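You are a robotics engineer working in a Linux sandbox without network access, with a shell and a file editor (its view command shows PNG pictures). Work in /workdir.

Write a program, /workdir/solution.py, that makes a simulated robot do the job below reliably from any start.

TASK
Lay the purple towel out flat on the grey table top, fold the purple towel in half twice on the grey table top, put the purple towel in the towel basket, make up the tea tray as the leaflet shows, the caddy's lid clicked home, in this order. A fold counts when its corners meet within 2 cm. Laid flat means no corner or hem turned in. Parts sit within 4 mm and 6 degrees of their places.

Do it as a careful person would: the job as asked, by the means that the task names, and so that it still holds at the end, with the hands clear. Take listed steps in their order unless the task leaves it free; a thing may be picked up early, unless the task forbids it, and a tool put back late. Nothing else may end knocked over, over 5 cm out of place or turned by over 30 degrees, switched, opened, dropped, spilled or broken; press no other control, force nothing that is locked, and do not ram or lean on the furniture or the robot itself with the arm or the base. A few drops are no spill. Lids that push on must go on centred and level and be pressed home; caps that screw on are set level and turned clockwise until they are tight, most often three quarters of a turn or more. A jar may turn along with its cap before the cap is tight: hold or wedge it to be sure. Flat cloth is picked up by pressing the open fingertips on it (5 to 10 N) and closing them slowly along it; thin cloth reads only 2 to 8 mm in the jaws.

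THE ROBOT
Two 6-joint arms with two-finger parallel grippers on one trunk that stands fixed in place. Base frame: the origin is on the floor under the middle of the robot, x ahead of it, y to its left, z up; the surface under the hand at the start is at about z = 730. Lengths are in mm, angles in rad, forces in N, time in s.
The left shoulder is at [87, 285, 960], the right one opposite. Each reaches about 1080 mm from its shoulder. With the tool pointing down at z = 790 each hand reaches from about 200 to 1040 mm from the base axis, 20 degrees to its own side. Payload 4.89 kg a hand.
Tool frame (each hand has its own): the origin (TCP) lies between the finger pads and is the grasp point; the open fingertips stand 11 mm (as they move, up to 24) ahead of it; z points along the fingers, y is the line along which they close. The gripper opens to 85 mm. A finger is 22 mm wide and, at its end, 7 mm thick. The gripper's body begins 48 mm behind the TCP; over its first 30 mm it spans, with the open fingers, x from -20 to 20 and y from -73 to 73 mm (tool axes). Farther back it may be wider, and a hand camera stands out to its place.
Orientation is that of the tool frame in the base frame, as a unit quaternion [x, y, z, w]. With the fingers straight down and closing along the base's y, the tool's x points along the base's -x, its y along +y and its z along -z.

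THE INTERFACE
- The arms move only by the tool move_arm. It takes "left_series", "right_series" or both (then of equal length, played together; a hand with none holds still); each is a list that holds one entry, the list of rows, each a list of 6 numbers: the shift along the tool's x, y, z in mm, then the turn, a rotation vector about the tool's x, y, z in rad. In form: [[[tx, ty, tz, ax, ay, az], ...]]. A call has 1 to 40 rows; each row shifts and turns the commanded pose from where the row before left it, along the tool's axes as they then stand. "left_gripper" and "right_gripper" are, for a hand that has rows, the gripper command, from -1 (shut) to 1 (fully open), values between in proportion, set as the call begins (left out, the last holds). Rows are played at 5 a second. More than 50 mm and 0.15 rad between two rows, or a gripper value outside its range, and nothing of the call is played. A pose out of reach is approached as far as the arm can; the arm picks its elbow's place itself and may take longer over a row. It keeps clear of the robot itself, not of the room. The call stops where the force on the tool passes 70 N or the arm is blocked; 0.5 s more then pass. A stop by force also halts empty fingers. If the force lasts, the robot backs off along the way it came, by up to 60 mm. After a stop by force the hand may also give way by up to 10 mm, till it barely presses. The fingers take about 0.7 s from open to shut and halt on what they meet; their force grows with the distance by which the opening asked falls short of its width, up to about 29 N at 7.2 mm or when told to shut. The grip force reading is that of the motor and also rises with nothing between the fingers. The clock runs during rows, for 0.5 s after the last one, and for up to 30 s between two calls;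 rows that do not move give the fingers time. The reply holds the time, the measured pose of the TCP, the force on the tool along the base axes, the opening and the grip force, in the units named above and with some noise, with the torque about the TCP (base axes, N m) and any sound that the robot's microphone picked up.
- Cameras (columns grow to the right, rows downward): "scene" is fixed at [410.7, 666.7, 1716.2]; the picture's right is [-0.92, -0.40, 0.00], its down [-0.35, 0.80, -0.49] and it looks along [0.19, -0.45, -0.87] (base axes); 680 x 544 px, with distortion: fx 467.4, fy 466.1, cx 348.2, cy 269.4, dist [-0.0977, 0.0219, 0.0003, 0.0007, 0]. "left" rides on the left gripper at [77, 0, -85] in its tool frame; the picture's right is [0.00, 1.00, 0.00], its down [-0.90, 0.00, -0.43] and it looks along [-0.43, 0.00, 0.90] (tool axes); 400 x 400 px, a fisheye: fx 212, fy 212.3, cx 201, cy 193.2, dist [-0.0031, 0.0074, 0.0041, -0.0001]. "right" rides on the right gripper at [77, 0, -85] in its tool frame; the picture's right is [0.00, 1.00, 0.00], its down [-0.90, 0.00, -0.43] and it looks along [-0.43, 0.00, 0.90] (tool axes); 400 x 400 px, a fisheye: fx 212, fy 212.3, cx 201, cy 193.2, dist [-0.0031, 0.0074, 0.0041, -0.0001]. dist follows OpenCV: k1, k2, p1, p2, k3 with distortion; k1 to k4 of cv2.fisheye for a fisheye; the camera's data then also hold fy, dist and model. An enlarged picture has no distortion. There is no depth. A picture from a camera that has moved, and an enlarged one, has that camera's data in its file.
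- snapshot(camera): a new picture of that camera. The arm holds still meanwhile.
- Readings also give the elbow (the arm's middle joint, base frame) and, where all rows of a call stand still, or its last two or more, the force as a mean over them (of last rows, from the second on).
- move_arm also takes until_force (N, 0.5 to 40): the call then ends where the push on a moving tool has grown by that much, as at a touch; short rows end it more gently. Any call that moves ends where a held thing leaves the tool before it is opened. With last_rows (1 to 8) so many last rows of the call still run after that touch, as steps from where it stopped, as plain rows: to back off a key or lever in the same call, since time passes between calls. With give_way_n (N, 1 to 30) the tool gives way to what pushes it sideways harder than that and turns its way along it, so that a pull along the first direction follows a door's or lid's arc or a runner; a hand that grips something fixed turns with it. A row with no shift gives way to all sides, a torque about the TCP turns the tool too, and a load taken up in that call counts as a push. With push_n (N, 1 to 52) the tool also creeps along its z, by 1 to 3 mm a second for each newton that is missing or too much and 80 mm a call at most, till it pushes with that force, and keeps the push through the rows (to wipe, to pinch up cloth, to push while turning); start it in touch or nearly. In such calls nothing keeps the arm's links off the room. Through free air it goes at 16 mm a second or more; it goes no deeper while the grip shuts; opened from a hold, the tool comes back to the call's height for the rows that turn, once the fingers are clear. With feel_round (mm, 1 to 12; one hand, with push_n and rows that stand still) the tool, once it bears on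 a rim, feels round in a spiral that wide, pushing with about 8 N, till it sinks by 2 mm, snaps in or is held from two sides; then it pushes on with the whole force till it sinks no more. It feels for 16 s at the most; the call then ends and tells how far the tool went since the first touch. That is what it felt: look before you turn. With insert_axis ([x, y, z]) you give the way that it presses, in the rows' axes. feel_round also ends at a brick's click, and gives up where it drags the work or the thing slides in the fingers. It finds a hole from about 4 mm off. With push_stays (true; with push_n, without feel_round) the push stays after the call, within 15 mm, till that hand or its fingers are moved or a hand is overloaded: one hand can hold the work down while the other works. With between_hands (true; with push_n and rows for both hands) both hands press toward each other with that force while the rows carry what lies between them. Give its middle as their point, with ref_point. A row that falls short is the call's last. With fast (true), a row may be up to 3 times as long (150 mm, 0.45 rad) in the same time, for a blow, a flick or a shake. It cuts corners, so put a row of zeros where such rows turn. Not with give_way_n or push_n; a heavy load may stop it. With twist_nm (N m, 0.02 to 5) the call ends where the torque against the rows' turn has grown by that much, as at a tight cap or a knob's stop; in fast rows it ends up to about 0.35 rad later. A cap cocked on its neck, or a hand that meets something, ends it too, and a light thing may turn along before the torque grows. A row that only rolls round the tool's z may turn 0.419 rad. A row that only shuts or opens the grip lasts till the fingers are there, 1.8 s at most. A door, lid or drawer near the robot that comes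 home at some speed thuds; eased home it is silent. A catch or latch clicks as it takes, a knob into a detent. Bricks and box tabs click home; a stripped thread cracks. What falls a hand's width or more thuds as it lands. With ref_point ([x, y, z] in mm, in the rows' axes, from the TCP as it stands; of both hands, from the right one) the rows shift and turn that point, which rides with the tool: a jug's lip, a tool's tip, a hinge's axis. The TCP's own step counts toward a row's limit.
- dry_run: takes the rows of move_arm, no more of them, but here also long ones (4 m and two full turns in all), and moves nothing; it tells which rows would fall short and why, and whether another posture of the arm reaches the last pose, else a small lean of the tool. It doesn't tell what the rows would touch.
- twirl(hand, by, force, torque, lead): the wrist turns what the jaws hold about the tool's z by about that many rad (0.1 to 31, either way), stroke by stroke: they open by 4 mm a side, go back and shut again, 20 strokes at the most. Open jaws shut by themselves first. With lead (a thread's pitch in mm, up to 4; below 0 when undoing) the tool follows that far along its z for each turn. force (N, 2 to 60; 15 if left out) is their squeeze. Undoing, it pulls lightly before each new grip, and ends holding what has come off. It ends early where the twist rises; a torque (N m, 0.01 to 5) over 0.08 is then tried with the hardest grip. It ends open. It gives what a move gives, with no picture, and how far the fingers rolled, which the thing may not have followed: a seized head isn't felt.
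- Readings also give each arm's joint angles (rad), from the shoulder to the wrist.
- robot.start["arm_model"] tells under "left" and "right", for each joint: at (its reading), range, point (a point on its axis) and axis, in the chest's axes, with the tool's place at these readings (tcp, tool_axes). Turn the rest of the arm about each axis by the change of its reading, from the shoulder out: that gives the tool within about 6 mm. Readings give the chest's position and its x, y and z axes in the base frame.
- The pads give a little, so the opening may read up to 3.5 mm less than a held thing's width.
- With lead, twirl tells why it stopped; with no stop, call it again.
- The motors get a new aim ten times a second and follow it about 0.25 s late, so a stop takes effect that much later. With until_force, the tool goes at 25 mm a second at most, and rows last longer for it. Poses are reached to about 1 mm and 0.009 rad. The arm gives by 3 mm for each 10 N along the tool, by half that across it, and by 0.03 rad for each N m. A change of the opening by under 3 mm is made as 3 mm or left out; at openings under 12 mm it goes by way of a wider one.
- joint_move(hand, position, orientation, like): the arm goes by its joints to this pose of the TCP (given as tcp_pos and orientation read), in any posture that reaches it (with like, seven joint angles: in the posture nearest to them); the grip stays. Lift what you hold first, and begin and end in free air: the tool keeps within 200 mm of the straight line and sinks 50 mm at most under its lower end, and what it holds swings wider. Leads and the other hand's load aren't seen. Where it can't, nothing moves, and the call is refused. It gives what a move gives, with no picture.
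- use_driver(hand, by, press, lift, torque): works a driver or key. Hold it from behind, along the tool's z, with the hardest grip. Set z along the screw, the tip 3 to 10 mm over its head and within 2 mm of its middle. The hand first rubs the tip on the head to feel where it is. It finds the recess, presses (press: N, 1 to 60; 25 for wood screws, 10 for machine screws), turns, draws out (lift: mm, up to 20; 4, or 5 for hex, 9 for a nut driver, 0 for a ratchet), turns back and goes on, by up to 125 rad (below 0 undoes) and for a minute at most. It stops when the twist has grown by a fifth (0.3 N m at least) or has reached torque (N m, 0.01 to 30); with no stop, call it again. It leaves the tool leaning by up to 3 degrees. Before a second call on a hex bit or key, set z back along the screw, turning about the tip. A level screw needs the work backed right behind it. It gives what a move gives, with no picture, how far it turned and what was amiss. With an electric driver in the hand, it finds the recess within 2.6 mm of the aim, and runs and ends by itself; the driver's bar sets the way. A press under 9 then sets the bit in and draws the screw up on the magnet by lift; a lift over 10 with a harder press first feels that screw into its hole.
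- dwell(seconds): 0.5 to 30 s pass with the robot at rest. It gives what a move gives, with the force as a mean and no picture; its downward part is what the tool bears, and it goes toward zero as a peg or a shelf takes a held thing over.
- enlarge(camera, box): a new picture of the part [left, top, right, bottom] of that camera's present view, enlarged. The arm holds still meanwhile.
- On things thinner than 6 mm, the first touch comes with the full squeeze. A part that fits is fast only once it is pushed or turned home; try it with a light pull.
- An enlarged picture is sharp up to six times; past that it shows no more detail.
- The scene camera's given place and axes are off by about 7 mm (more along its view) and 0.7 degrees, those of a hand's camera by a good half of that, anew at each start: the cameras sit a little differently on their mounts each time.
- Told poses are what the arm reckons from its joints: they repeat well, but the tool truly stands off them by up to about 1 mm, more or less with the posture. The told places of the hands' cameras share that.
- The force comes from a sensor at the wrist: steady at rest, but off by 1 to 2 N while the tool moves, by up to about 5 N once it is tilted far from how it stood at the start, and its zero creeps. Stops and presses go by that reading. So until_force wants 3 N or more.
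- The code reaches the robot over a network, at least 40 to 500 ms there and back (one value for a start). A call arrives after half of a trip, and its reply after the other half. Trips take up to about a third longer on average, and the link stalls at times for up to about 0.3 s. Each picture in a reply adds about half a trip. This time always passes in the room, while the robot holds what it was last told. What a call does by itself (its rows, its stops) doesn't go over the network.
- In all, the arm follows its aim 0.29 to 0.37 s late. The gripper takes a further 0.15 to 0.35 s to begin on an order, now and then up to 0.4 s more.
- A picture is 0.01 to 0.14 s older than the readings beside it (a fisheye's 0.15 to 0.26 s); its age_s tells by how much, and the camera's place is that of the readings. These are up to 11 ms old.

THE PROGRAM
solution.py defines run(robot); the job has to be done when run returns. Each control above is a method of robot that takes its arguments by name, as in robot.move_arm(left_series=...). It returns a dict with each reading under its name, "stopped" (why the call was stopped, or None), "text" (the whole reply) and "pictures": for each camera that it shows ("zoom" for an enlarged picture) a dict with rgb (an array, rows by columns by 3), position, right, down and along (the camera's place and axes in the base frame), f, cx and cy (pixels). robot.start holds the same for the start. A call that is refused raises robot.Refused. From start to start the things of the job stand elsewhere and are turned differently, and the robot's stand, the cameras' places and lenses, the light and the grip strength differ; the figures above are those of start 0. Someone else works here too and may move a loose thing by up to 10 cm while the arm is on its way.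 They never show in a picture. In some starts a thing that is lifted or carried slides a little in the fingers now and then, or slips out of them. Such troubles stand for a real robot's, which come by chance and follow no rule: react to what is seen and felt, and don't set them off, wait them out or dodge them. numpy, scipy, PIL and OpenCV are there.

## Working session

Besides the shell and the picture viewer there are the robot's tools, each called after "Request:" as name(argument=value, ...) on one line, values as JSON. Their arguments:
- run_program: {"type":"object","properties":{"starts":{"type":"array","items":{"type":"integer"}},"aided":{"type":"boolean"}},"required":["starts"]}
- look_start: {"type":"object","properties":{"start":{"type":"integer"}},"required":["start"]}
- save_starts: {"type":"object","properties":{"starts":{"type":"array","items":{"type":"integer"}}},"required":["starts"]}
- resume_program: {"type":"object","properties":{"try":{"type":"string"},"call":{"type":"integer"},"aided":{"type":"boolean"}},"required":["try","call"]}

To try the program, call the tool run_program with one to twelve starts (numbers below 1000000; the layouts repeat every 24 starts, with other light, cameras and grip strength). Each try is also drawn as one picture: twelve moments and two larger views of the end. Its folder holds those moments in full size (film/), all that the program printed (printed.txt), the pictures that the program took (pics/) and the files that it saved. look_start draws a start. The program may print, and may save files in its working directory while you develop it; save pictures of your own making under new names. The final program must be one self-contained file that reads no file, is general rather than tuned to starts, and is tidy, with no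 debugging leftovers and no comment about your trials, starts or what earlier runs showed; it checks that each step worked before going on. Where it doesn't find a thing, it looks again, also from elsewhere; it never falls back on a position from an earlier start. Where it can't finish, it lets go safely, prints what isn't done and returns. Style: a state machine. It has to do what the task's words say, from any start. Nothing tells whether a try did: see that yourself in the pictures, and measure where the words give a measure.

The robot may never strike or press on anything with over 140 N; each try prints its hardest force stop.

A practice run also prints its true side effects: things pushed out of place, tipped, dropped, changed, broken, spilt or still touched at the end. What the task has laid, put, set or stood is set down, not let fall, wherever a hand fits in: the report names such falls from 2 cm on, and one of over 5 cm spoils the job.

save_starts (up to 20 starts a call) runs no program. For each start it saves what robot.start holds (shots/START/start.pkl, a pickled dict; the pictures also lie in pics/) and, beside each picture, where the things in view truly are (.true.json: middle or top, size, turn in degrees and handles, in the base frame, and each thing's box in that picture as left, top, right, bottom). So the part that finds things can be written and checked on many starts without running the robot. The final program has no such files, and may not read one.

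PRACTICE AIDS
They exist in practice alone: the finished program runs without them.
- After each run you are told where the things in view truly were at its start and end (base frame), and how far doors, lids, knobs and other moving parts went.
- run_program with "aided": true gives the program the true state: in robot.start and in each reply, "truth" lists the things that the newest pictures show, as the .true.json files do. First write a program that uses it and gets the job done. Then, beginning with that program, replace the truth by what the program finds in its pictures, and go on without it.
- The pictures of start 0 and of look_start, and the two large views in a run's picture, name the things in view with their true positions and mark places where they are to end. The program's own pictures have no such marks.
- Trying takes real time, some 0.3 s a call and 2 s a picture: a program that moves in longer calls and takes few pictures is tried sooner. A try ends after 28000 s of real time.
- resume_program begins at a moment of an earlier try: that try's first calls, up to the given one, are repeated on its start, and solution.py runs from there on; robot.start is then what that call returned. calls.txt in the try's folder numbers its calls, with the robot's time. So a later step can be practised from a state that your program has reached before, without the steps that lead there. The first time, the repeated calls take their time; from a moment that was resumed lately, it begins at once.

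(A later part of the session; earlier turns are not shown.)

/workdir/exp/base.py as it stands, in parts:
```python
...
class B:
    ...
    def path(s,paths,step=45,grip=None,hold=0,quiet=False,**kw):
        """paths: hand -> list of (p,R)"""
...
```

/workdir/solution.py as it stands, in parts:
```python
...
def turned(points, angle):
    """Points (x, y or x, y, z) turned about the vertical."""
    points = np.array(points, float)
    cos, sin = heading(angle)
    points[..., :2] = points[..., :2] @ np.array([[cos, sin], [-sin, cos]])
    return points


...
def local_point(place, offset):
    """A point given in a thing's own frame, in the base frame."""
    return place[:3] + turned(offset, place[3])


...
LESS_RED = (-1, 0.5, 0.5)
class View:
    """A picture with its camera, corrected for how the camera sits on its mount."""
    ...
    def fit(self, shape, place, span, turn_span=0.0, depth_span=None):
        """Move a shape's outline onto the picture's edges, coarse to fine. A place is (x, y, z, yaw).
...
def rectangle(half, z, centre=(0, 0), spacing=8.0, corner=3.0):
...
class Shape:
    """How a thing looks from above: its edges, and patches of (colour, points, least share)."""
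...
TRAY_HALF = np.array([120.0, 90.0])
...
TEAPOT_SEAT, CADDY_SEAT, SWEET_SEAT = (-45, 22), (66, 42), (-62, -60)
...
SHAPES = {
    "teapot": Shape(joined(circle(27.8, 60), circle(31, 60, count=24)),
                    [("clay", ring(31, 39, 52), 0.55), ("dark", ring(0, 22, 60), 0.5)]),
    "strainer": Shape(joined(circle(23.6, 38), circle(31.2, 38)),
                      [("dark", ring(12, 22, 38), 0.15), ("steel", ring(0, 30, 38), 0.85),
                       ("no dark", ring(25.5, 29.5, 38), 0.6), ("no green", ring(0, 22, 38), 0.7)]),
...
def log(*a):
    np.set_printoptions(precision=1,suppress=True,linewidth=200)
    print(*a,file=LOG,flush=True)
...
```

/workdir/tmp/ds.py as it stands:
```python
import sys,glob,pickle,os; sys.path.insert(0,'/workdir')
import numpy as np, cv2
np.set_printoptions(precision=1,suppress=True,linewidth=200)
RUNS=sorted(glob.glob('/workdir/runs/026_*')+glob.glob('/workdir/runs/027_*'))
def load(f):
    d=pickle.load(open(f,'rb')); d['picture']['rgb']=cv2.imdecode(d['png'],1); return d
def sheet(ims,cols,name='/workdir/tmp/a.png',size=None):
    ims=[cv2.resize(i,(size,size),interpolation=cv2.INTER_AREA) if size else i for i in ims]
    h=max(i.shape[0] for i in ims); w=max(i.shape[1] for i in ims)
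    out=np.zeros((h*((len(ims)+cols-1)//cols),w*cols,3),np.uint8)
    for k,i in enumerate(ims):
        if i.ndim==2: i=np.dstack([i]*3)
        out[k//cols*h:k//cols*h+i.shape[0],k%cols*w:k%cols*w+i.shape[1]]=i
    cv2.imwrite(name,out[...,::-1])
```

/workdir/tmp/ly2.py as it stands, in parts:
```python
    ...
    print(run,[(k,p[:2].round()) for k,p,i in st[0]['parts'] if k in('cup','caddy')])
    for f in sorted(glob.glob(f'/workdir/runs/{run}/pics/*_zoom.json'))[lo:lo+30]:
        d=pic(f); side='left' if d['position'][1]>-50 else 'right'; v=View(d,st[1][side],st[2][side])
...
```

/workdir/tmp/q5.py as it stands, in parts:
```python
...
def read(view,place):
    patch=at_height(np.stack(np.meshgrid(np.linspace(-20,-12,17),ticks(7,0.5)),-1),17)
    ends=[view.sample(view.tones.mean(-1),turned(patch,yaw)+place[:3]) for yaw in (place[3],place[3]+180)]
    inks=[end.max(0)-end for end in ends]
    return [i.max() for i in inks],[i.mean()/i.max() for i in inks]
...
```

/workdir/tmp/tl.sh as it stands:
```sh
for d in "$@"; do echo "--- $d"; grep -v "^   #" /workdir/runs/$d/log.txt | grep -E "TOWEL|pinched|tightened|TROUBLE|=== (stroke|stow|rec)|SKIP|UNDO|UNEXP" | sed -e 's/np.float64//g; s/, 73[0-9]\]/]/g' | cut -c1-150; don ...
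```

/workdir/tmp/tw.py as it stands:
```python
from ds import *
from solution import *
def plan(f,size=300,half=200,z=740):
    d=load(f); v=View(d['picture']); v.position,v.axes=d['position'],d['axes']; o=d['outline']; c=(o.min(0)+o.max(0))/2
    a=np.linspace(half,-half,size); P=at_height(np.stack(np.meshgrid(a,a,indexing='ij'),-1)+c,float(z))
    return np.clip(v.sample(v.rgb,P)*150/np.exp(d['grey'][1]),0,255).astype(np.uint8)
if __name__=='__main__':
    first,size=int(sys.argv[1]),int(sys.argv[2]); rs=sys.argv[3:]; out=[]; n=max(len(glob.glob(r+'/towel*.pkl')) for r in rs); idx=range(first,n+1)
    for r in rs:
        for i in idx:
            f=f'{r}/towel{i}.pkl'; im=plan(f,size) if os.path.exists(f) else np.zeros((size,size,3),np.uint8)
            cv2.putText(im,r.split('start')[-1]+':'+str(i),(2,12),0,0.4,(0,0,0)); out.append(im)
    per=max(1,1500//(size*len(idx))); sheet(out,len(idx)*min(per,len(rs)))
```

```bash
cd /workdir; cat src/d_plan.py src/e_parts.py
```

```text
# ------------------------------------------------------------------ planning

LIFT = 115.0
PEEK = 55.0
UNROUND = ("teapot", "sweet", *LYING)


@dataclass
class Grasp:
    """A way to hold a part: the tool's pose with the part at the origin."""

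    pose: np.ndarray
    steady: bool
    cost: float = 0.0
    opening: float = FULL_OPEN

    def at(self, place):
        return carried(self.pose, np.zeros(4), place)

    def stood_up(self, kind):
        """This hold on a lying part, once the part has been turned onto its foot."""
        turn = rotation([0, -np.pi / 2, 0])
        foot = np.array([LYING[kind][1][0][0], 0, BUILDS[kind].tip_z])
        return replace(self, pose=pose_from(turn @ (self.pose[:3] - foot), turn @ tool_axes(self.pose)))


@dataclass
class Move:
    part: Part
    side: str
    grasp: Grasp
    target: np.ndarray


def grasps(kind):
    """All ways to hold a kind of part. Only steady ones serve to seat it or to stand it up."""
    build, found = BUILDS[kind], []
    if kind == "teapot":
        # It is wider than the jaws: they pinch its sloping shoulder, best opposite to the handle.
        for direction, flip in product((-135, *range(-50, 150, 15)), (1, -1)):
            tip = at_height(heading(direction) * 34, build.tip_z)
            found.append(Grasp(tip_pose(tip, build.width, direction - 90 * flip, 0, 28 * flip), True,
                               15 * abs(heading(direction + 5)[0])))
        return found
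    if kind in LYING:
        for yaw, askew, lean, roll in product((0, 180), (0, 20, -20), range(-45, 46, 15), (0, 25, -25)):
            steady = not (askew or roll) and lean == (45 if yaw else -45)
            pose = tip_pose((8 * steady, 0, build.tip_z), build.width, yaw + askew, lean, roll)
            found.append(Grasp(backed_off(pose, -9), steady, abs(lean) + abs(roll) + 2 * abs(askew)))
        return found
    yaws = (0, 180, 20, -20, 160, 200, 35, -35, 145, 215) if kind == "sweet" else range(0, 360, 15)
    for yaw, lean in product(yaws, (0, 15, -15, 25, -25, 35, -35, 45, -45)):
        # The low corner of a leaning fingertip takes the place of its middle.
        sine = np.sin(np.radians(lean))
        tip = at_height(heading(yaw) * 6 * np.sign(lean), build.tip_z + 11 * abs(sine))
        askew = abs(wrap(yaw, 180)) if kind == "sweet" else 0
        for offset in ((-22, 0) if kind == "sweet" and not askew else (0,)):
            steady = not lean and (kind != "sweet" or offset < 0)
            found.append(Grasp(tip_pose(tip + [offset, 0, 0], build.width, yaw, lean), steady,
                               abs(lean) + 1.5 * askew + 5 * (offset < 0)))
    return found


def peeking(pose, length):
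    """The pose moved on until the camera, rather than the held part, is over the same spot."""
    return shifted(pose, at_height(heading(pose[3]) * length, 0.0))


def first(candidates):
    return next(filter(None, candidates), None)


def anywhere(points):
    """The distance of points from a region that is empty."""
    return np.full(len(points), np.inf)


def openings(kind):
    """How wide the jaws open to take a part and to let go of it."""
    width = BUILDS[kind].width
    taking, leaving = {"teapot": (20, 14), "sweet": (36, 7)}.get(kind, (22, 11))
    return min(width + taking, FULL_OPEN), width + leaving


class Planner:
    """Chooses the hand, the grasp and the spot for moving a part."""

    def __init__(self, rig, world):
        self.rig, self.world = rig, world

    def _cost(self, side, pose, width, discs, picking):
        """What a pose costs, or None if it is out of reach or too tight."""
        arm = self.rig.arms[side]
        above = [shifted(pose, UP * LIFT)] + [backed_off(pose, LIFT)] * picking
        if not all(arm.reaches(each) for each in (pose, *above)):
            return None
        approach = (0, 25, 60) if picking and pose[4:].any() else (0,)
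        gap = min(self.world.clearance(discs, backed_off(pose, back), width) for back in approach)
        return None if gap < 3 + 2 * picking else 0.08 * abs(arm.posture(pose)[2]) - 1.5 * min(gap, 18)

    def picks(self, part, place, discs, steady_only):
        """The ways to take a part from a place as (cost, hand, grasp), cheapest first.

        A part that was missed there may lie askew: wider jaws take it from another side, and only to set it down.
        """
        found, missed = [], self.world.missed_yaws(part.kind, place)
        widths = openings(part.kind)
        if missed and part.kind != "teapot":
            if steady_only:
                return []
            widths = (min(widths[0] + 20, FULL_OPEN), *widths)
        for side, grasp in product(SIDES, grasps(part.kind)):
            pose = grasp.at(place)
            repeats = sum(abs(wrap(pose[3] - yaw, 180)) < 35 for yaw in missed)
            for narrower, width in enumerate(widths if grasp.steady or not steady_only else ()):
                cost = self._cost(side, pose, width, discs, True)
                if cost is not None:
                    found.append((cost + grasp.cost + 15 * narrower + 40 * repeats, side, replace(grasp, opening=width)))
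                    break
        return sorted(found, key=lambda pick: pick[0])

    def _best_move(self, part, picks, target, discs, peek=0.0):
        """The cheapest pick that can put the part on a target and reach beyond it; round parts may turn."""
        round_part = part.kind not in UNROUND
        moves, tried = [], set()
        for pick_cost, side, grasp in picks:
            if round_part and (side, grasp.pose[4]) in tried:
                continue
            tried.add((side, grasp.pose[4]))
            for yaw in np.arange(0, 360, 10) if round_part else [target[3]]:
                place = np.array([*target[:3], yaw])
                pose = grasp.at(place)
                cost = self._cost(side, pose, openings(part.kind)[1], discs, False)
                if cost is not None and self.rig.arms[side].reaches(peeking(shifted(pose, UP * LIFT), peek)):
                    turn = abs(wrap(yaw - part.place[3]))
                    moves.append((pick_cost + cost + 0.02 * turn, Move(part, side, grasp, place)))
            if moves and (round_part or len(moves) > 3):
                break
        return min(moves, key=lambda move: move[0], default=(0, None))[1]

    def to_seat(self, part, seat, start=None):
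        """The move that seats a part or, if it lies on its side, stands it up on the spot."""
        discs, start = self.world.discs(without=part), part.place if start is None else start
        picks = self.picks(part, start, discs, True)
        if part.kind not in LYING:
            return self._best_move(part, picks, seat, discs, PEEK)
        for _, side, grasp in picks:
            if self._cost(side, grasp.stood_up(part.kind).at(start), openings(part.kind)[1], discs, False) is not None:
                return Move(part, side, grasp, start)
        return None

    def to_spot(self, part, keep_out=anywhere, seat=None):
        """A move to bare table, outside a region; if a seat is given, to where it is one move away."""
        world = self.world
        discs = world.discs(without=part)
        picks = first(self.picks(part, part.place, world.discs(part, give), False) for give in (0, 15, 35)) or []
        grid = np.mgrid[world.front:world.front + 500:20, world.right:world.left:20]
        spots = grid.reshape(2, -1).T
        radius = 2 + max(np.hypot(x, y) + reach for x, y, reach, _ in BUILDS[part.kind].discs)
        room = world.room(discs, spots) - radius
        usable = (room > (12 if part.kind == "teapot" else 30)) & (keep_out(spots) > radius)
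        tray_arm = self.rig.arms[self.rig.nearer(world.tray)]
        stretch = np.linalg.norm(spots - tray_arm.base[:2], axis=1)
        passed = np.rint((np.linspace(part.place[:2], spots, 12) - spots[0]) / 20).astype(int)
        blocked = (room[np.ravel_multi_index(passed.T, grid.shape[1:], mode="clip")] < 0).mean(1)
        costs = (np.linalg.norm(spots - part.place[:2], axis=1) * (0.3 + blocked) - 2 * np.minimum(room, 48)
                 + 250 * (stretch > 880) + np.maximum(stretch - 780, 0))
        turns = sorted(range(-180, 180, 20), key=abs) if part.kind in UNROUND else [0]
        reach = {side: self.rig.arms[side].base[:2] for _, side, _ in picks}
        tried = []
        for spot_ in spots[usable][np.argsort(costs[usable])]:
            if (all(distance(spot_, base) > 1050 for base in reach.values())
                    or any(distance(spot_, other) < 35 for other in tried)):
                continue
            tried.append(spot_)
            for turn in turns:
                target = np.array([*spot_, TABLE_Z, part.place[3] + turn])
                move = self._best_move(part, picks[:40], target, discs)
                if move and (seat is None or self.to_seat(part, seat, move.target)):
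                    return move
            if len(tried) > 80:
                break
        return None

    def away_from(self, part, keep_out=anywhere):
        """A move that takes one of a part's nearest neighbours away from it."""
        def gap(points):
            return np.minimum(keep_out(points), np.linalg.norm(points - part.place[:2], axis=1) - 150)

        others = [other for other in self.world.loose_parts() if 0 < distance(other.place, part.place) < 150]
        return first(self.to_spot(other, gap) for other in sorted(others, key=lambda other: distance(other.place, part.place)))


# --------------------------------------------------------------------- parts

class Mover:
    """Takes parts from one place to another."""

    # Parts are carried low, but with room to slide down in the fingers.
    HEADROOM = 25.0

    def __init__(self, rig, world):
        self.rig, self.world = rig, world
        self.holding = None
        self.held_width = 0.0

    def locate(self, move, askew):
        """Take a part's exact place from a picture made on the way to it, unless it lies too askew for that."""
        rig, part, side = self.rig, move.part, move.side
        hover = backed_off(move.grasp.at(part.place), LIFT)
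        rig.make_way(side, hover)
        rig.travel({side: hover}, grip=move.grasp.opening, wait=3)
        view = rig.picture(side, part.place[:3] + UP * 25, 110 if part.kind == "teapot" else 70)
        sightings = spot(view, part.kind, part.place, 16)
        found = sightings[0][0] if sightings else confirm(view, part.kind, part.place)
        if found is None:
            KEEP_FAIL(view, part.kind, part.place)
            if askew:
                return
            raise Trouble(f"the {part.kind} is not where it was")
        if part.kind not in UNROUND:
            found[3] = part.place[3]
        turn, part.place = abs(wrap(found[3] - part.place[3])), found
        if turn > 12:
            self.world.misses.pop()
            raise Replan(f"the {part.kind} is turned otherwise than was thought")

    def pick(self, move):
        rig, part, side = self.rig, move.part, move.side
        build, askew = BUILDS[part.kind], bool(self.world.missed_yaws(part.kind, part.place))
        self.world.misses.append((part.kind, part.place, move.grasp.at(part.place)[3]))
        for _ in range(2):
            self.locate(move, askew)
            pose = move.grasp.at(part.place)
            rig.go(side, backed_off(pose, 55), wait=2)
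            still = confirm(rig.picture(side, part.place[:3] + UP * 25, 70), part.kind, part.place, 6)
            if askew or still is not None and distance(still, part.place) < 3:
                break
            NOTE("SECOND LOOK", part.kind, None if still is None else still[:2] - part.place[:2])
        if rig.go(side, pose, until_force=6) and np.linalg.norm(rig.pose(side)[:3] - pose[:3]) > (20 if askew else 3):
            rig.go(side, backed_off(rig.pose(side), 50))
            raise Trouble(f"the fingers met something on the way to the {part.kind}")
        # The fingers centre the part between them; in the other directions it stays as they meet it.
        miss, closing = rig.pose(side)[:3] - pose[:3], tool_axes(pose)[:, 1]
        pose = shifted(pose, miss - closing * (miss @ closing))
        rig.grip([side], 0, wait=5)
        width = rig.width(side)
        if not (build.fills(width) or part.kind == "sweet" and 20 < width < 32 or askew and width > 3):
            raise Trouble(f"the {part.kind} is not properly between the fingers")
        self.world.misses.pop()
        move.grasp = replace(move.grasp, pose=carried(pose, part.place, np.zeros(4)))
        self.holding, self.held_width = move, width if askew else build.width
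        rig.go(side, shifted(pose, UP * 20), speed=60)
        if part.kind == "sweet" and distance(part.place, self.world.seat(LEAFLET[-1])) < 15:
            rig.go(side, self.beside_handle(shifted(pose, UP * 20)), speed=60)
        self.check_hold()

    def check_hold(self):
        move, width = self.holding, self.rig.width(self.holding.side)
        as_taken = BUILDS[move.part.kind].fills(width) or abs(width - self.held_width) < 2
        if not as_taken or self.rig.squeeze(move.side) < 8:
            raise Slip(f"the {move.part.kind} has slid in the fingers")

    def beside_handle(self, pose):
        """The teapot's handle overhangs the sweet's place; this pose is next to that and clear of it."""
        return shifted(pose, turned((0, -20, 0), self.world.tray[3]))

    def passing_height(self, move, pose, discs):
        """The least height of the tool at which hand and part clear what is under a pose."""
        place = carried(np.zeros(6), move.grasp.pose, pose)[:4]
        part = Part(move.part.kind, place).discs()
        part[:, 3] = place[2]
        hull = pose[:3] + gripper_points(BUILDS[move.part.kind].width) @ tool_axes(pose).T
        own = np.concatenate([part, np.insert(hull, 2, 0, axis=1)])
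        apart = np.linalg.norm(own[:, None, :2] - discs[:, :2], axis=-1) - own[:, None, 2] - discs[:, 2]
        rises = (discs[:, 3] + self.HEADROOM - own[:, None, 3])[apart < 20]
        return pose[2] + rises.max(initial=TABLE_Z + self.HEADROOM - place[2])

    def way(self, move, goal):
        """A way for the held part to a pose, round what is on the table or closely over it."""
        world, arm = self.world, self.rig.arms[move.side]
        start, goal = self.rig.pose(move.side), arm.unwound(goal)
        discs, length = world.discs(without=move.part), distance(start, goal)
        aside = np.array([*turned(unit(goal[:2] - start[:2]), 90), 0, 0, 0, 0])
        ways = []
        for bulge in ticks(min(length / 2, 240), 60):
            shares = np.linspace(0, 1, int((length + abs(bulge) + abs(goal[3] - start[3])) / 25) + 2)
            poses = start + np.outer(shares, goal - start) + np.outer(np.sin(np.pi * shares) * bulge, aside)
            heights = np.array([self.passing_height(move, pose, discs) for pose in poses])
            heights[-1] = max(heights[-1], goal[2])
            along = np.cumsum(np.linalg.norm(np.diff(poses[:, :2], axis=0, prepend=poses[:1, :2]), axis=1))
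            poses[:, 2] = (heights - np.maximum(np.abs(along[:, None] - along) - 12, 0)).max(1)
            inside = poses[1:-1, :3]
            if abs(bulge) < 1 or (all(map(arm.reaches, poses[1:-1])) and (world.border_gap(inside) > 90).all()):
                ways.append((np.maximum(poses[:, 2] - move.grasp.pose[2] - TABLE_Z - 20, 0).sum(), list(poses)))
        return min(ways, key=lambda way: way[0])[1]

    def above(self, move, place):
        """The pose in which the part hangs over a place."""
        pose = move.grasp.at(place)
        clear = self.passing_height(move, pose, self.world.discs(without=move.part))
        return with_height(pose, max(clear, pose[2] + 45, move.grasp.pose[2] + TABLE_Z + 60))

    def carry(self, move):
        """Bring the part to its target. True if it is held aside, so that the camera sees past it."""
        pose = self.above(move, move.target)
        peek = next((each for each in (peeking(pose, PEEK), peeking(pose, PEEK / 2))
                     if not pose[4] and self.rig.arms[move.side].reaches(each)), pose)
        way = self.way(move, peek)
        NOTE("way", [int(p[2] - move.grasp.pose[2] - TABLE_Z) for p in way])
        self.rig.make_way(move.side, *way)
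        self.rig.go(move.side, *way, speed=150, wait=3)
        self.check_hold()
        return peek is not pose

    def touch_down(self, side, pose, start=22.0):
        """Lower a part from above a pose until it touches. Gives how far above the pose that was."""
        rig = self.rig
        rig.go(side, shifted(pose, UP * start), speed=120)
        heights = [*np.arange(start - 4, 8, -4), *np.arange(7.5, -12, -1.5)]
        if not rig.go(side, *[shifted(pose, UP * height) for height in heights], until_force=4):
            raise Trouble("the part found nothing to stand on")
        return rig.pose(side)[2] - pose[2]

    def tip_in(self, side, pose, foot):
        """Put the far edge of the teapot's foot into its ring first, so that the ring guides it."""
        rig, far = self.rig, at_height(unit(foot[:2] - pose[:2]), 0.0)
        edge = foot + far * 28
        turn = rotation(np.cross(UP, far) * np.radians(7))
        tipped = pose_from(edge + turn @ (pose[:3] - edge), turn @ tool_axes(pose))
        early = self.touch_down(side, shifted(tipped, -far * 3), 24)
        lift = UP * (early + 0.8)
        rig.go(side, shifted(tipped, far + lift), shifted(pose, far + lift), speed=10)
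        NOTE("tipped", early, rig.force(side))
        if not rig.go(side, shifted(pose, far * 0.3 + lift), shifted(pose, far * 0.3 - UP * 8), speed=7, until_force=4):
            raise Trouble("the part found nothing to stand on")
        return rig.pose(side)[2] - pose[2]

    def lower_into(self, move, step, place, start):
        """Lower the held part into its socket. On the rim, try aside, first where the rim pushes it."""
        rig, side = self.rig, move.side
        pose, unloaded = move.grasp.at(place), rig.force(side)
        if step.kind == "teapot":
            early = self.tip_in(side, pose, place[:3])
        else:
            early = self.touch_down(side, pose, start)
        NOTE("seated", step.kind, early)
        if early < step.slack or early > step.rim + 2.5:
            return early < step.slack

        def sinks():
            rig.grip([side], 0, wait=6, push_n=5)
            NOTE("pecked", turned(rig.pose(side)[:3] - pose[:3], -pose[3]), turned(rig.force(side) - unloaded, -pose[3]))
            return rig.pose(side)[2] - pose[2] < step.slack

        if sinks():
            return True
        pushed = bearing(rig.force(side) - unloaded)
        for angle in pushed + np.array([0, 60, -60, 180, 120, -120]):
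            over = with_height(pose, pose[2] + step.rim + 1.5)
            rig.go(side, with_height(rig.pose(side), over[2]), shifted(over, at_height(heading(angle) * 2.2, 0.0)), speed=30)
            if sinks():
                return True
        return False

    def release(self, move, place):
        rig, side = self.rig, move.side
        rig.grip([side], max(openings(move.part.kind)[1], rig.width(side) + 6), wait=4)
        self.holding = None
        move.part.place = np.array(place)
        pose = rig.pose(side)
        clear = backed_off(pose, 30) if move.part.kind == "teapot" else shifted(pose, UP * 30)
        rig.go(side, clear, speed=80)
        rig.go(side, with_height(clear, rig.SAFE_Z))

    def park(self, move):
        """Set a part on a bare spot of the table."""
        self.pick(move)
        if self.carry(move):
            view = self.rig.picture(move.side, move.target[:3], 80)
            if view.share("plain", move.target[:3] + ring(0, 34, 0, 60)) < 0.6:
                raise Trouble("the spot for a part is no longer free")
        self.set_down(move, move.target)

    def set_down(self, move, place):
        pose, height = move.grasp.at(place), self.rig.pose(move.side)[2]
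        self.rig.go(move.side, with_height(pose, height))
        NOTE("set down", move.part.kind, self.touch_down(move.side, pose, min(60, height - pose[2])))
        self.release(move, place)

    def stand_up(self, move):
        """Lift a part that lies on its side, turn it upright and set it down on the same spot."""
        part = move.part
        self.pick(move)
        lying, move.grasp = move.grasp, move.grasp.stood_up(part.kind)
        part.kind = upright(part.kind)
        self.rig.go(move.side, *[shifted(grasp.at(part.place), UP * 32) for grasp in (lying, move.grasp)], wait=3)
        self.check_hold()
        self.set_down(move, part.place)

    def put_back(self):
        """Set a part that is still held back where it came from; it may hang lower than it did."""
        rig, move = self.rig, self.holding
        if move:
            rig.grip([move.side], 0, wait=4)
        if move and rig.width(move.side) > 1.5:
            if distance(rig.pose(move.side), move.grasp.at(move.part.place)) > 5:
                way = self.way(move, self.above(move, move.part.place))
                rig.go(move.side, *[shifted(pose, UP * 20) for pose in way], speed=120)
            self.set_down(move, move.part.place)
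        self.holding = None

    def seat(self, move, step):
        """Set a part into its place on the tray."""
        rig, side = self.rig, move.side
        self.pick(move)
        self.carry(move)
        socket = np.array([*move.target[:2], TABLE_Z + step.socket_z, self.world.tray[3]])
        view = rig.picture(side, socket[:3] + UP * SHAPES[step.socket].outline[0, :, 2].mean(), 65)
        socket = confirm(view, step.socket, socket, 5)
        if socket is None:
            raise Trouble(f"the place for the {step.kind} is not where it was")
        NOTE("socket", step.socket, socket[:2] - move.target[:2])
        nearer = unit(move.target[:2] - socket[:2]) * min(step.play, distance(move.target, socket))
        place = np.array([*(socket[:2] + nearer), *move.target[2:]])
        pose, snaps = move.grasp.at(place), rig.snaps
        way_in = [with_height(pose, rig.pose(side)[2])]
        if step.kind == "sweet":
            beside = self.beside_handle(shifted(pose, UP * 17))
            way_in = [with_height(beside, rig.pose(side)[2]), beside, shifted(pose, UP * 17)]
        rig.go(side, way_in[0], wait=3)
        if way_in[1:] and rig.go(side, *way_in[1:], until_force=4):
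            raise Trouble("the sweet met something on its way under the handle")
        if not self.lower_into(move, step, place, {"strainer": 42, "sweet": 17}.get(step.kind, 24)):
            rig.go(side, *way_in[::-1], speed=60)
            self.put_back()
            raise Replan(f"the {step.kind} does not go into its place")
        if step.kind == "outer lid":
            self.press_home(side, snaps)
            NOTE("pressed", rig.pose(side)[2] - pose[2], rig.snaps - snaps)
        self.release(move, place)

    def press_home(self, side, snaps):
        """Press the held lid down until the microphone has heard more than so many snaps."""
        for options in ({"push_n": 25}, {"push_n": 32, "feel_round": 3}):
            self.rig.grip([side], 0, wait=6, **options)
            if self.rig.snaps > snaps:
                return
        raise Trouble("the caddy's lid did not click")

    def slide_tray(self, shift):
        """Pull the empty tray sideways by its wall."""
        rig, world = self.rig, self.world
        side = rig.nearer(world.tray)
        quarter = max(range(4), key=lambda each: heading(world.tray[3] + 90 * each)[1] * shift)
        outward = world.tray[3] + 90 * quarter
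        wall = at_height(world.tray[:2] + heading(outward) * (TRAY_HALF[quarter % 2] - 2), TABLE_Z + 13.5)
        pose = tip_pose(wall, 4, wrap(outward - 90, 180))
        rig.make_way(side, pose)
        rig.travel({side: shifted(pose, UP * 40)}, grip=22)
        if rig.go(side, pose, until_force=6):
            raise Trouble("the fingers met something on the way to the tray's wall")
        rig.grip([side], 0, wait=5)
        if not 1 < rig.width(side) < 9:
            raise Trouble("the tray's wall is not between the fingers")
        rig.go(side, shifted(pose, (0, shift, 1)), speed=50)
        rig.grip([side], 22)
        rig.go(side, shifted(rig.pose(side), UP * 40))
        world.set_tray(world.tray + [0, shift, 0, 0])
```

```bash
cd /workdir; grep -v "^   #" runs/066_start194/log.txt | tail -60 | cut -c1-220; ls runs/066_start194 | head -80; bash tmp/tl.sh 066_start202 | cut -c1-250
```

```text
  * seated outer lid 2.5
  * pressed -8.2 1
PART outer lid true off [-0.7 -1.1] z 788.0 yaw -11.0 tilt 0.0 tray err [0.8 0.1]
  * check outer lid [-0.4 -0.2] 0.0
=== assemble call 362 real 728
  * seat cup [510.2 432.6 730.    0. ] left [510.2 432.6 784.9  15.    0.    0. ] [517.2 191.4 738.  270. ]
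  * way [25, 33, 51, 70, 88, 95, 95, 110, 117, 117, 117, 110, 102, 95, 78, 92, 99]
  * socket small ring [0.2 0.2]
  * seated cup 6.2
  * pecked [-0.5 -1.1  6.1] [-0.6 -0.2  3.9]
  * pecked [-1.7  0.3  0.7] [0.7 1.5 5.2]
PART cup true off [-0.1  0.7] z 738.0 yaw 89.0 tilt 0.0 tray err [0.8 0.5]
  * check cup [-0.4  0.4] 0.0
=== assemble call 383 real 752
  * seat cup [709.6 393.5 730.    0. ] left [709.6 393.5 784.9  15.    0.    0. ] [547.3 131.5 738.  320. ]
  * way [25, 25, 25, 25, 25, 25, 25, 25, 25, 25, 25, 25, 25, 35, 55, 76, 100, 114, 114, 114, 114]
  * socket small ring [0.1 0.8]
  * seated cup 0.2
PART cup true off [-0.4  0.1] z 738.0 yaw -65.0 tilt 0.0 tray err [1.1 0.5]
  * check cup [-0.3  0.5] 0.0
=== assemble call 401 real 772
  * seat sweet [ 883.7 -197.1  730.   126.7] right [ 896.8 -214.7  762.5  306.7    0.     0. ] [489.  263.5 738.  -76.3]
  * way [25, 25, 25, 25, 25, 25, 25, 25, 25, 25, 25, 25, 25, 25, 25, 25, 31, 50, 70, 90, 106, 114, 114, 114, 114, 114, 114, 109, 117, 117, 117, 109, 99, 99, 99, 99]
  * TROUBLE assemble the place for the sweet is not where it was 
=== recover call 411 real 789
  * set down sweet 0.1
=== survey call 420 real 803
  * leaflet 0.56 [964.4 -72.5 730.   -4. ]
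  * trays [np.float64(0.26)] baskets [np.float32(0.58), np.float32(0.46), np.float32(0.4), np.float32(0.37), np.float32(0.23)]
  * missing []
=== return_tray call 442 real 838
=== assemble call 444 real 844
  * seat sweet [ 885.3 -195.4  730.   126.6] right [ 898.4 -213.1  762.5  306.6    0.     0. ] [489.  263.5 738.  -76.2]
  * way [25, 25, 25, 25, 25, 25, 25, 25, 25, 25, 25, 25, 25, 25, 25, 25, 31, 51, 71, 90, 106, 114, 114, 114, 114, 114, 114, 109, 117, 117, 117, 109, 99, 99, 99, 99]
  * TROUBLE assemble the place for the sweet is not where it was 
=== recover call 454 real 860
  * set down sweet -0.4
=== survey call 463 real 874
  * leaflet 0.57 [964.4 -72.5 730.   -4. ]
  * trays [np.float64(0.25)] baskets [np.float32(0.57), np.float32(0.46), np.float32(0.39), np.float32(0.38), np.float32(0.27), np.float32(0.23)]
  * missing []
=== return_tray call 485 real 909
=== assemble call 487 real 915
  * seat sweet [ 885.  -196.   730.   125.8] right [ 897.9 -213.9  762.5  305.8    0.     0. ] [488.6 263.7 738.  -76.2]
  * way [25, 25, 25, 25, 25, 25, 25, 25, 25, 25, 25, 25, 25, 25, 25, 25, 30, 50, 70, 90, 105, 114, 114, 114, 114, 114, 114, 108, 117, 117, 117, 108, 99, 99, 99, 99]
  * TROUBLE assemble the place for the sweet is not where it was 
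=== recover call 497 real 931
  * set down sweet 0.3
=== survey call 506 real 944
  * leaflet 0.58 [964.4 -72.5 730.   -4. ]
  * trays [np.float64(0.26)] baskets [np.float32(0.57), np.float32(0.46), np.float32(0.39), np.float32(0.37), np.float32(0.27), np.float32(0.24)]
  * missing []
=== return_tray call 528 real 977
=== assemble call 530 real 984
  * seat sweet [ 885.8 -195.6  730.   125.8] right [ 898.7 -213.5  762.5  305.8    0.     0. ] [488.8 263.7 738.  -76.2]
  * way [25, 25, 25, 25, 25, 25, 25, 25, 25, 25, 25, 25, 25, 25, 25, 25, 30, 50, 71, 91, 105, 114, 114, 114, 114, 114, 114, 108, 117, 117, 117, 108, 99, 99, 99, 99]
  * TROUBLE assemble the place for the sweet is not where it was 
=== recover call 540 real 1000
  * set down sweet 0.1
real 1014.5315148830414
calls.txt
fail14.pkl
film
film.png
log.txt
part10.pkl
part11.pkl
part12.pkl
part13.pkl
part15.pkl
part16.pkl
part17.pkl
part8.pkl
part9.pkl
pics
printed.txt
solution.py
state100.pkl
state118.pkl
state130.pkl
state150.pkl
state156.pkl
state173.pkl
state175.pkl
state195.pkl
state230.pkl
state248.pkl
state266.pkl
state289.pkl
state310.pkl
state316.pkl
state318.pkl
state339.pkl
state341.pkl
state362.pkl
state383.pkl
state401.pkl
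state411.pkl
state420.pkl
state442.pkl
state444.pkl
state454.pkl
state463.pkl
state485.pkl
state487.pkl
state49.pkl
state497.pkl
state506.pkl
state528.pkl
state530.pkl
state540.pkl
towel1.pkl
towel2.pkl
towel3.pkl
towel4.pkl
towel5.pkl
towel6.pkl
towel7.pkl
--- 066_start202
TOWEL folds 0 BAD spread 274 [[597, 112], [659, 17], [686, -35], [796, 216]] 0.34 791.0
  * pinched [(4.3, 39.1), (3.2, 10.8)]
  * TROUBLE spread stopped in row 10 (right hand): the held thing left the tool; the commanded pose is now the measured one 
=== recover call 122 real 317
TOWEL folds 0 BAD spread 331 [[469, 150, 616], [531, -81, 573], [675, -109], [691, 199]] 0.52 761.0
  * pinched [(4.0, 38.7)]
TOWEL folds 0 BAD spread 389 [[492, 64, 668], [600, -83], [874, -8, 743], [605, 68]] 0.44 767.0
  * pinched [(7.6, 36.0), (6.8, 18.2)]
TOWEL folds 0 BAD spread 432 [[685, -207], [875, -120], [875, 181, 748], [738, -61]] 0.47 759.0
  * pinched [(3.6, 38.9)]
TOWEL folds 0 BAD spread 401 [[487, -33, 663], [624, 6, 752], [883, 32, 756], [592, 9, 754]] 0.38 759.0
  * pinched [(3.2, 39.1)]
TOWEL folds 0 BAD spread 420 [[478, -48, 679], [613, 45, 749], [889, 37, 752], [590, 9, 756]] 0.4 763.0
  * pinched [(6.5, 22.7)]
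TOWEL folds 0 BAD spread 427 [[488, -65], [650, 157], [895, 64, 751], [614, -1, 756]] 0.48 770.0
  * pinched [(3.6, 38.4)]
TOWEL folds 0 BAD spread 413 [[481, -28, 671], [613, 153], [890, 28, 744], [592, -10, 756]] 0.45 762.0
  * pinched [(4.9, 39.5)]
TOWEL folds 0 BAD spread 403 [[486, -32, 669], [605, 148], [884, 34, 743], [587, -9, 755]] 0.45 763.0
SKIP towel
```

```bash
cd /workdir; ls runs/066_start194/pics | tail -30; grep -n "#40[0-9]\|#41[01]" runs/066_start194/log.txt | cut -c1-250; cat tmp/tw1.py; cat tmp/fake.py
```

```text
549_zoom.json
549_zoom.png
560_zoom.json
560_zoom.png
562_zoom.json
562_zoom.png
566_zoom.json
566_zoom.png
568_zoom.json
568_zoom.png
571_zoom.json
571_zoom.png
573_zoom.json
573_zoom.png
575_zoom.json
575_zoom.png
577_zoom.json
577_zoom.png
579_zoom.json
579_zoom.png
581_zoom.json
581_zoom.png
583_zoom.json
583_zoom.png
585_zoom.json
585_zoom.png
587_zoom.json
587_zoom.png
594_zoom.json
594_zoom.png
543:   #400 enlarge {'camera': 'left', 'box': [91, 7, 311, 227]}
544:   #401 enlarge {'camera': 'left', 'box': [85, 58, 185, 158]}
549:   #402 827.5 r [898.1, -212.8, 877.9, -52.8, -0.1, 0.5] F[-0.1, -1.6, -0.3] w56.4 g0.0 j58   
550:   #403 enlarge {'camera': 'right', 'box': [132, 88, 264, 220]}
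551:   #404 829.3 r [901.0, -212.8, 817.6, -52.8, -0.1, 0.5] F[0.1, -1.1, -0.6] w56.4 g0.2 j58   
552:   #405 enlarge {'camera': 'right', 'box': [109, 87, 285, 263]}
553:   #406 832.5 r [901.1, -211.9, 762.8, -52.8, -0.1, 0.5] F[0.4, -1.3, 0.3] w56.4 g0.0 j58 {'until_force': 6}  
554:   #407 835.2 r [901.1, -211.9, 763.0, -52.8, -0.1, 0.5] F[0.6, -1.6, 0.6] w20.1 g32.1 j58   
555:   #408 836.3 r [900.1, -211.6, 782.6, -52.8, -0.1, 0.5] F[0.0, -0.6, -0.7] w20.1 g31.6 j58   
557:   #409 839.8 l [370.4, 519.3, 1020.3, 0.0, -0.1, -0.1] F[-0.4, 0.5, -0.4] w85.1 g0.1 j-42   
558:   #410 848.4 r [469.2, 336.4, 864.0, 103.9, 0.1, -0.3] F[-0.3, -0.9, -0.7] w20.1 g32.1 j-51   
559:   #411 enlarge {'camera': 'right', 'box': [137, 37, 263, 163]}
from tw import *
r=sys.argv[1]; size=int(sys.argv[2]); idx=[int(x) for x in sys.argv[3:]]
out=[]
for i in idx:
    im=plan(f'{r}/towel{i}.pkl',size); cv2.putText(im,str(i),(2,12),0,0.4,(0,0,0)); out.append(im)
sheet(out,max(1,1500//size))
from ds import *
from solution import *
import solution, time
class Fake:
    Refused=RuntimeError
    def __init__(s,n=4,verbose=True):
        s.start=pickle.load(open(f'/workdir/shots/{n}/start.pkl','rb')); s.r={k:v for k,v in s.start.items() if k!='pictures'}; s.r['text']=''; s.r['stopped']=None; s.verbose=verbose; s.w=5
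    def move_arm(s,**k):
        for h in SIDES:
            if h+'_series' in k:
                p=np.array(s.r[h+'_tcp_pos'],float); R=Rotation.from_quat(s.r[h+'_orientation'])
                for row in k[h+'_series'][0]:
                    assert np.linalg.norm(row[:3])<=50 and np.linalg.norm(row[3:])<=0.15,row
                    p=p+R.apply(row[:3]); R=R*Rotation.from_rotvec(row[3:])
                s.r[h+'_tcp_pos']=p; s.r[h+'_orientation']=R.as_quat()
                if h+'_gripper' in k: s.r[h+'_grip_width']=max(s.w,(k[h+'_gripper']+1)*42.5)
                if s.verbose: print('  ',h[0],pose_from(p,R.as_matrix()),len(k[h+'_series'][0]),round(s.r[h+'_grip_width']),{a:b for a,b in k.items() if not a.endswith(('series','gripper'))})
        return dict(s.r)
def mk(run,call,n=4,verbose=True):
    f=Fake(n,verbose); job=Job(f); load_state(job,pickle.load(open(f'/workdir/runs/{run}/state{call}.pkl','rb'))); return f,job
if __name__=='__main__':
    for V in (dict(splay=45),dict(hem=True,splay=45,press=0)):
        solution.TUNES.clear(); solution.TUNES.update(V)
        f,job=mk('040_start64',151,16); print('spread',V); job.towel.spread()
    f,job=mk('040_start64',179,16); print('fold2'); job.towel.fold_second(job.corners)
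    f,job=mk('040_start64',199,16); T=job.towel; T.last_held=[job.corners[0]]; print('turn'); g=T.turn_pad(job.corners)
    k=g+turned(job.corners-job.corners.mean(0),55); print('stow'); T.stow(k)
```

```bash
cd /workdir; ls runs/066_start194/pics | tr '\n' ' ' | cut -c1-3000; sed -n 1,5p runs/066_start194/calls.txt; grep -n "^41[0-2]\b" runs/066_start194/calls.txt
```

```text
000_left.json 000_left.png 000_right.json 000_right.png 000_scene.json 000_scene.png 004_zoom.json 004_zoom.png 006_zoom.json 006_zoom.png 009_zoom.json 009_zoom.png 011_zoom.json 011_zoom.png 014_zoom.json 014_zoom.png 018_zoom.json 018_zoom.png 020_zoom.json 020_zoom.png 024_zoom.json 024_zoom.png 027_zoom.json 027_zoom.png 029_zoom.json 029_zoom.png 032_zoom.json 032_zoom.png 034_zoom.json 034_zoom.png 037_zoom.json 037_zoom.png 040_zoom.json 040_zoom.png 042_zoom.json 042_zoom.png 045_zoom.json 045_zoom.png 048_zoom.json 048_zoom.png 050_zoom.json 050_zoom.png 053_zoom.json 053_zoom.png 055_zoom.json 055_zoom.png 058_zoom.json 058_zoom.png 061_zoom.json 061_zoom.png 063_zoom.json 063_zoom.png 067_zoom.json 067_zoom.png 071_zoom.json 071_zoom.png 073_zoom.json 073_zoom.png 080_zoom.json 080_zoom.png 089_zoom.json 089_zoom.png 092_zoom.json 092_zoom.png 098_zoom.json 098_zoom.png 107_zoom.json 107_zoom.png 109_zoom.json 109_zoom.png 115_zoom.json 115_zoom.png 124_zoom.json 124_zoom.png 145_zoom.json 145_zoom.png 159_zoom.json 159_zoom.png 181_zoom.json 181_zoom.png 188_zoom.json 188_zoom.png 190_zoom.json 190_zoom.png 207_zoom.json 207_zoom.png 209_zoom.json 209_zoom.png 211_zoom.json 211_zoom.png 213_zoom.json 213_zoom.png 219_zoom.json 219_zoom.png 230_zoom.json 230_zoom.png 231_zoom.json 231_zoom.png 233_zoom.json 233_zoom.png 235_zoom.json 235_zoom.png 240_zoom.json 240_zoom.png 249_zoom.json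 249_zoom.png 251_zoom.json 251_zoom.png 256_zoom.json 256_zoom.png 267_zoom.json 267_zoom.png 268_zoom.json 268_zoom.png 270_zoom.json 270_zoom.png 272_zoom.json 272_zoom.png 278_zoom.json 278_zoom.png 286_zoom.json 286_zoom.png 287_zoom.json 287_zoom.png 289_zoom.json 289_zoom.png 291_zoom.json 291_zoom.png 297_zoom.json 297_zoom.png 305_zoom.json 305_zoom.png 306_zoom.json 306_zoom.png 308_zoom.json 308_zoom.png 310_zoom.json 310_zoom.png 317_zoom.json 317_zoom.png 330_zoom.json 330_zoom.png 331_zoom.json 331_zoom.png 333_zoom.json 333_zoom.png 335_zoom.json 335_zoom.png 342_zoom.json 342_zoom.png 352_zoom.json 352_zoom.png 353_zoom.json 353_zoom.png 355_zoom.json 355_zoom.png 357_zoom.json 357_zoom.png 359_zoom.json 359_zoom.png 363_zoom.json 363_zoom.png 365_zoom.json 365_zoom.png 368_zoom.json 368_zoom.png 370_zoom.json 370_zoom.png 373_zoom.json 373_zoom.png 375_zoom.json 375_zoom.png 377_zoom.json 377_zoom.png 379_zoom.json 379_zoom.png 381_zoom.json 381_zoom.png 383_zoom.json 383_zoom.png 386_zoom.json 386_zoom.png 388_zoom.json 388_zoom.png 390_zoom.json 390_zoom.png 396_zoom.json 396_zoom.png 407_zoom.json 407_zoom.png 408_zoom.json 408_zoom.png 410_zoom.json 410_zoom.png 412_zoom.json 412_zoom.png 417_zoom.json 417_zoom.png 429_zoom.json 429_zoom.png 430_zoom.json 430_zoom.png 432_zoom.json 432_zoom.png 434_zoom.json 434_zoom.png 439_zoom.json 439_zoom.png 447_zoom.json 447_zoom.png 448_zoom.json 448_zoom.png 450_zoom.json 450_zoom.png 452_zoom.json 452_zoom.png 459_zoom.json 459_zoom.png 470_zoom.json 470_zoom.png 472_zoom.json 472_zoom.png
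1 3.2 s move_arm
2 6.1 s move_arm
3 6.2 s enlarge
4 10.2 s move_arm
5 10.3 s enlarge
410:410 848.4 s move_arm
411:411 848.5 s enlarge
412:412 850.1 s move_arm
```

```bash
cd /workdir; python3 - <<'E'
import cv2,numpy as np
ims=[cv2.imread(f'runs/066_start194/pics/{n}_zoom.png') for n in (452,459,470)]
print([i.shape for i in ims])
cv2.imwrite('tmp/a.png',np.hstack([cv2.resize(i,(500,500)) for i in ims]))
E
```

```text
[(400, 400, 3), (400, 400, 3), (400, 400, 3)]
```

View /workdir/tmp/a.png

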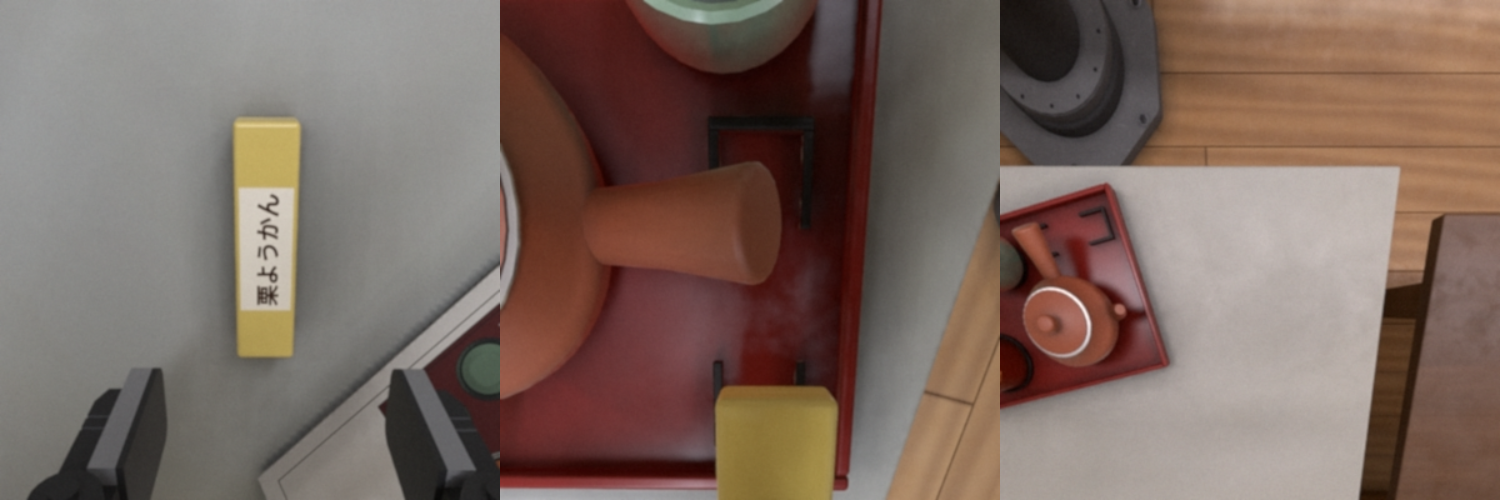

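```bash
cd /workdir; cat tmp/ds.py | head -40; cat runs/066_start194/pics/459_zoom.json | head -c 900; echo; grep -h "socket brackets" runs/06[3-6]*/log.txt | wc -l;  grep -h "socket brackets" runs/06[3-6]*/log.txt | tr '\n' ' '; grep -l "place for the" runs/06[0-6]*/log.txt
```

```text
import sys,glob,pickle,os; sys.path.insert(0,'/workdir')
import numpy as np, cv2
np.set_printoptions(precision=1,suppress=True,linewidth=200)
RUNS=sorted(glob.glob('/workdir/runs/026_*')+glob.glob('/workdir/runs/027_*'))
def load(f):
    d=pickle.load(open(f,'rb')); d['picture']['rgb']=cv2.imdecode(d['png'],1); return d
def sheet(ims,cols,name='/workdir/tmp/a.png',size=None):
    ims=[cv2.resize(i,(size,size),interpolation=cv2.INTER_AREA) if size else i for i in ims]
    h=max(i.shape[0] for i in ims); w=max(i.shape[1] for i in ims)
    out=np.zeros((h*((len(ims)+cols-1)//cols),w*cols,3),np.uint8)
    for k,i in enumerate(ims):
        if i.ndim==2: i=np.dstack([i]*3)
        out[k//cols*h:k//cols*h+i.shape[0],k%cols*w:k%cols*w+i.shape[1]]=i
    cv2.imwrite(name,out[...,::-1])
{"position": [487.5, 261.5, 947.3], "right": [-0.9706, -0.2407, -0.0036], "down": [-0.2187, 0.8753, 0.4314], "along": [-0.1007, 0.4195, -0.9022], "f": 501.6, "cx": 203.0, "cy": 471.6, "age_s": 0.201}
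4
  * socket brackets [-0.3  2.9]   * socket brackets [-0.4  2.6]   * socket brackets [ 0.2 -0.7]   * socket brackets [-0.2 -0.7] runs/066_start194/log.txt
```

```bash
cd /workdir/tmp; cat > br.py <<'E'
from ds import *
from solution import *
import solution, json, re
def zoom_of(run,call):
    calls=[l.split() for l in open(run+'/calls.txt')]
    k=[int(c[0]) for c in calls if c[-1]=='enlarge'].index(call)
    f=sorted(glob.glob(run+'/pics/*_zoom.json'),key=lambda s:int(os.path.basename(s).split('_')[0]))[k]
    p=json.load(open(f)); p={a:np.array(b) if isinstance(b,list) else b for a,b in p.items()}; p['rgb']=cv2.imread(f[:-4]+'png')[...,::-1].copy(); return p
if __name__=='__main__':
  CORNER=rectangle(TRAY_HALF,12,-np.array(SWEET_SEAT),spacing=3); CORNER=CORNER[:,np.linalg.norm(CORNER[0,:,:2],axis=1)<80]
  S=Shape(CORNER,[],change=LESS_RED,depth_span=0)
  ims=[]
  for run in sorted(glob.glob('/workdir/runs/0[56]*')):
    if not os.path.exists(run+'/log.txt'): continue
    L=open(run+'/log.txt').read().split('\n'); st=None; side=None
    for i,l in enumerate(L):
        if l.startswith('=== '): st=int(l.split()[3])
        if '* seat sweet' in l: side='left' if 'left' in l else 'right'
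        if 'socket brackets' in l or 'place for the sweet' in l:
            call=int([x for x in L[:i] if 'enlarge' in x][-1].split()[0][1:])
            try: state=pickle.load(open(f'{run}/state{st}.pkl','rb')); p=zoom_of(run,call)
            except Exception as e: print(run,e); continue
            tray=state[0]['tray']; v=View(p,state[1][side],state[2][side])
            te=[x for x in L[:i] if 'tray err' in x]
            te=np.array([float(x) for x in te[-1].split('tray err')[1].strip(' []').split()]) if te else np.zeros(2)
            seat=np.array([*local_point(tray,(*SWEET_SEAT,8)),tray[3]])
            a,sa,_=v.fit(SHAPES['brackets'],seat,5); b,sb,_=v.fit(S,seat,5)
            print(os.path.basename(run),side,'trayerr',turned(te,-tray[3]),'brackets',turned(a[:2]-seat[:2]-te,-tray[3]),round(float(sa),2),'corner',turned(b[:2]-seat[:2]-te,-tray[3]),round(float(sb),2), [x.strip() for x in L[i+1:i+12] if '* seated' in x])
            ims.append(v.rgb)
  sheet(ims[-24:],6,size=250)
E
python3 br.py
```

```text
050_start117 left trayerr [0.4 2.1] brackets [-0.1 -0.7] 0.3 corner [-0.6 -0.2] 0.7 ['* seated sweet 0.8']
060_start120 left trayerr [-3.8  1.8] brackets [ 0.8 -1.7] 0.38 corner [ 0.2 -1.4] 0.74 ['* seated sweet 0.3']
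060_start121 left trayerr [0.1 0.3] brackets [-0.2 -0.8] 0.2 corner [ 4.3 -0.2] 0.52 ['* seated sweet 0.6']
060_start125 left trayerr [ 0.5 -0.7] brackets [-3.8  0.6] 0.23 corner [-2.  1.] 0.53 ['* seated sweet 7.0']
060_start141 left trayerr [ 1.4 -0.5] brackets [-0.5 -0. ] 0.22 corner [-0.7  0.8] 0.67 ['* seated sweet 7.3']
060_start142 left trayerr [0.6 0.5] brackets [ 0.4 -0.3] 0.19 corner [0.1 0.1] 0.61 ['* seated sweet 11.9']
060_start142 left trayerr [0.6 0.5] brackets [ 0.6 -0.4] 0.37 corner [0.4 0.4] 0.66 ['* seated sweet 0.6']
066_start194 right trayerr [-0.2  1.2] brackets [0.2 3.4] 0.09 corner [ 3.9 -0.3] 0.51 []
066_start194 right trayerr [-0.2  1.2] brackets [ 0.3 -1.4] 0.09 corner [-0.1 -0.1] 0.51 []
066_start194 right trayerr [-0.2  1.2] brackets [-2.4  3.7] 0.11 corner [0.2 0.2] 0.5 []
066_start194 right trayerr [-0.2  1.2] brackets [-2.4  3.3] 0.13 corner [ 4.2 -0.4] 0.51 []
066_start195 left trayerr [-1.2 -0.5] brackets [-1.6  0.3] 0.16 corner [5.  0.8] 0.5 ['* seated sweet 6.9']
066_start195 left trayerr [-1.2 -0.5] brackets [-1.4  0.3] 0.21 corner [2.8 0.7] 0.48 ['* seated sweet 0.0']
066_start198 left trayerr [-0.1  0.6] brackets [ 0.8 -0.5] 0.32 corner [ 0.3 -0.2] 0.65 ['* seated sweet 0.4']
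066_start204 left trayerr [-1.   0.5] brackets [ 1.7 -0.6] 0.36 corner [ 5.2 -0.3] 0.68 ['* seated sweet 7.1']
```

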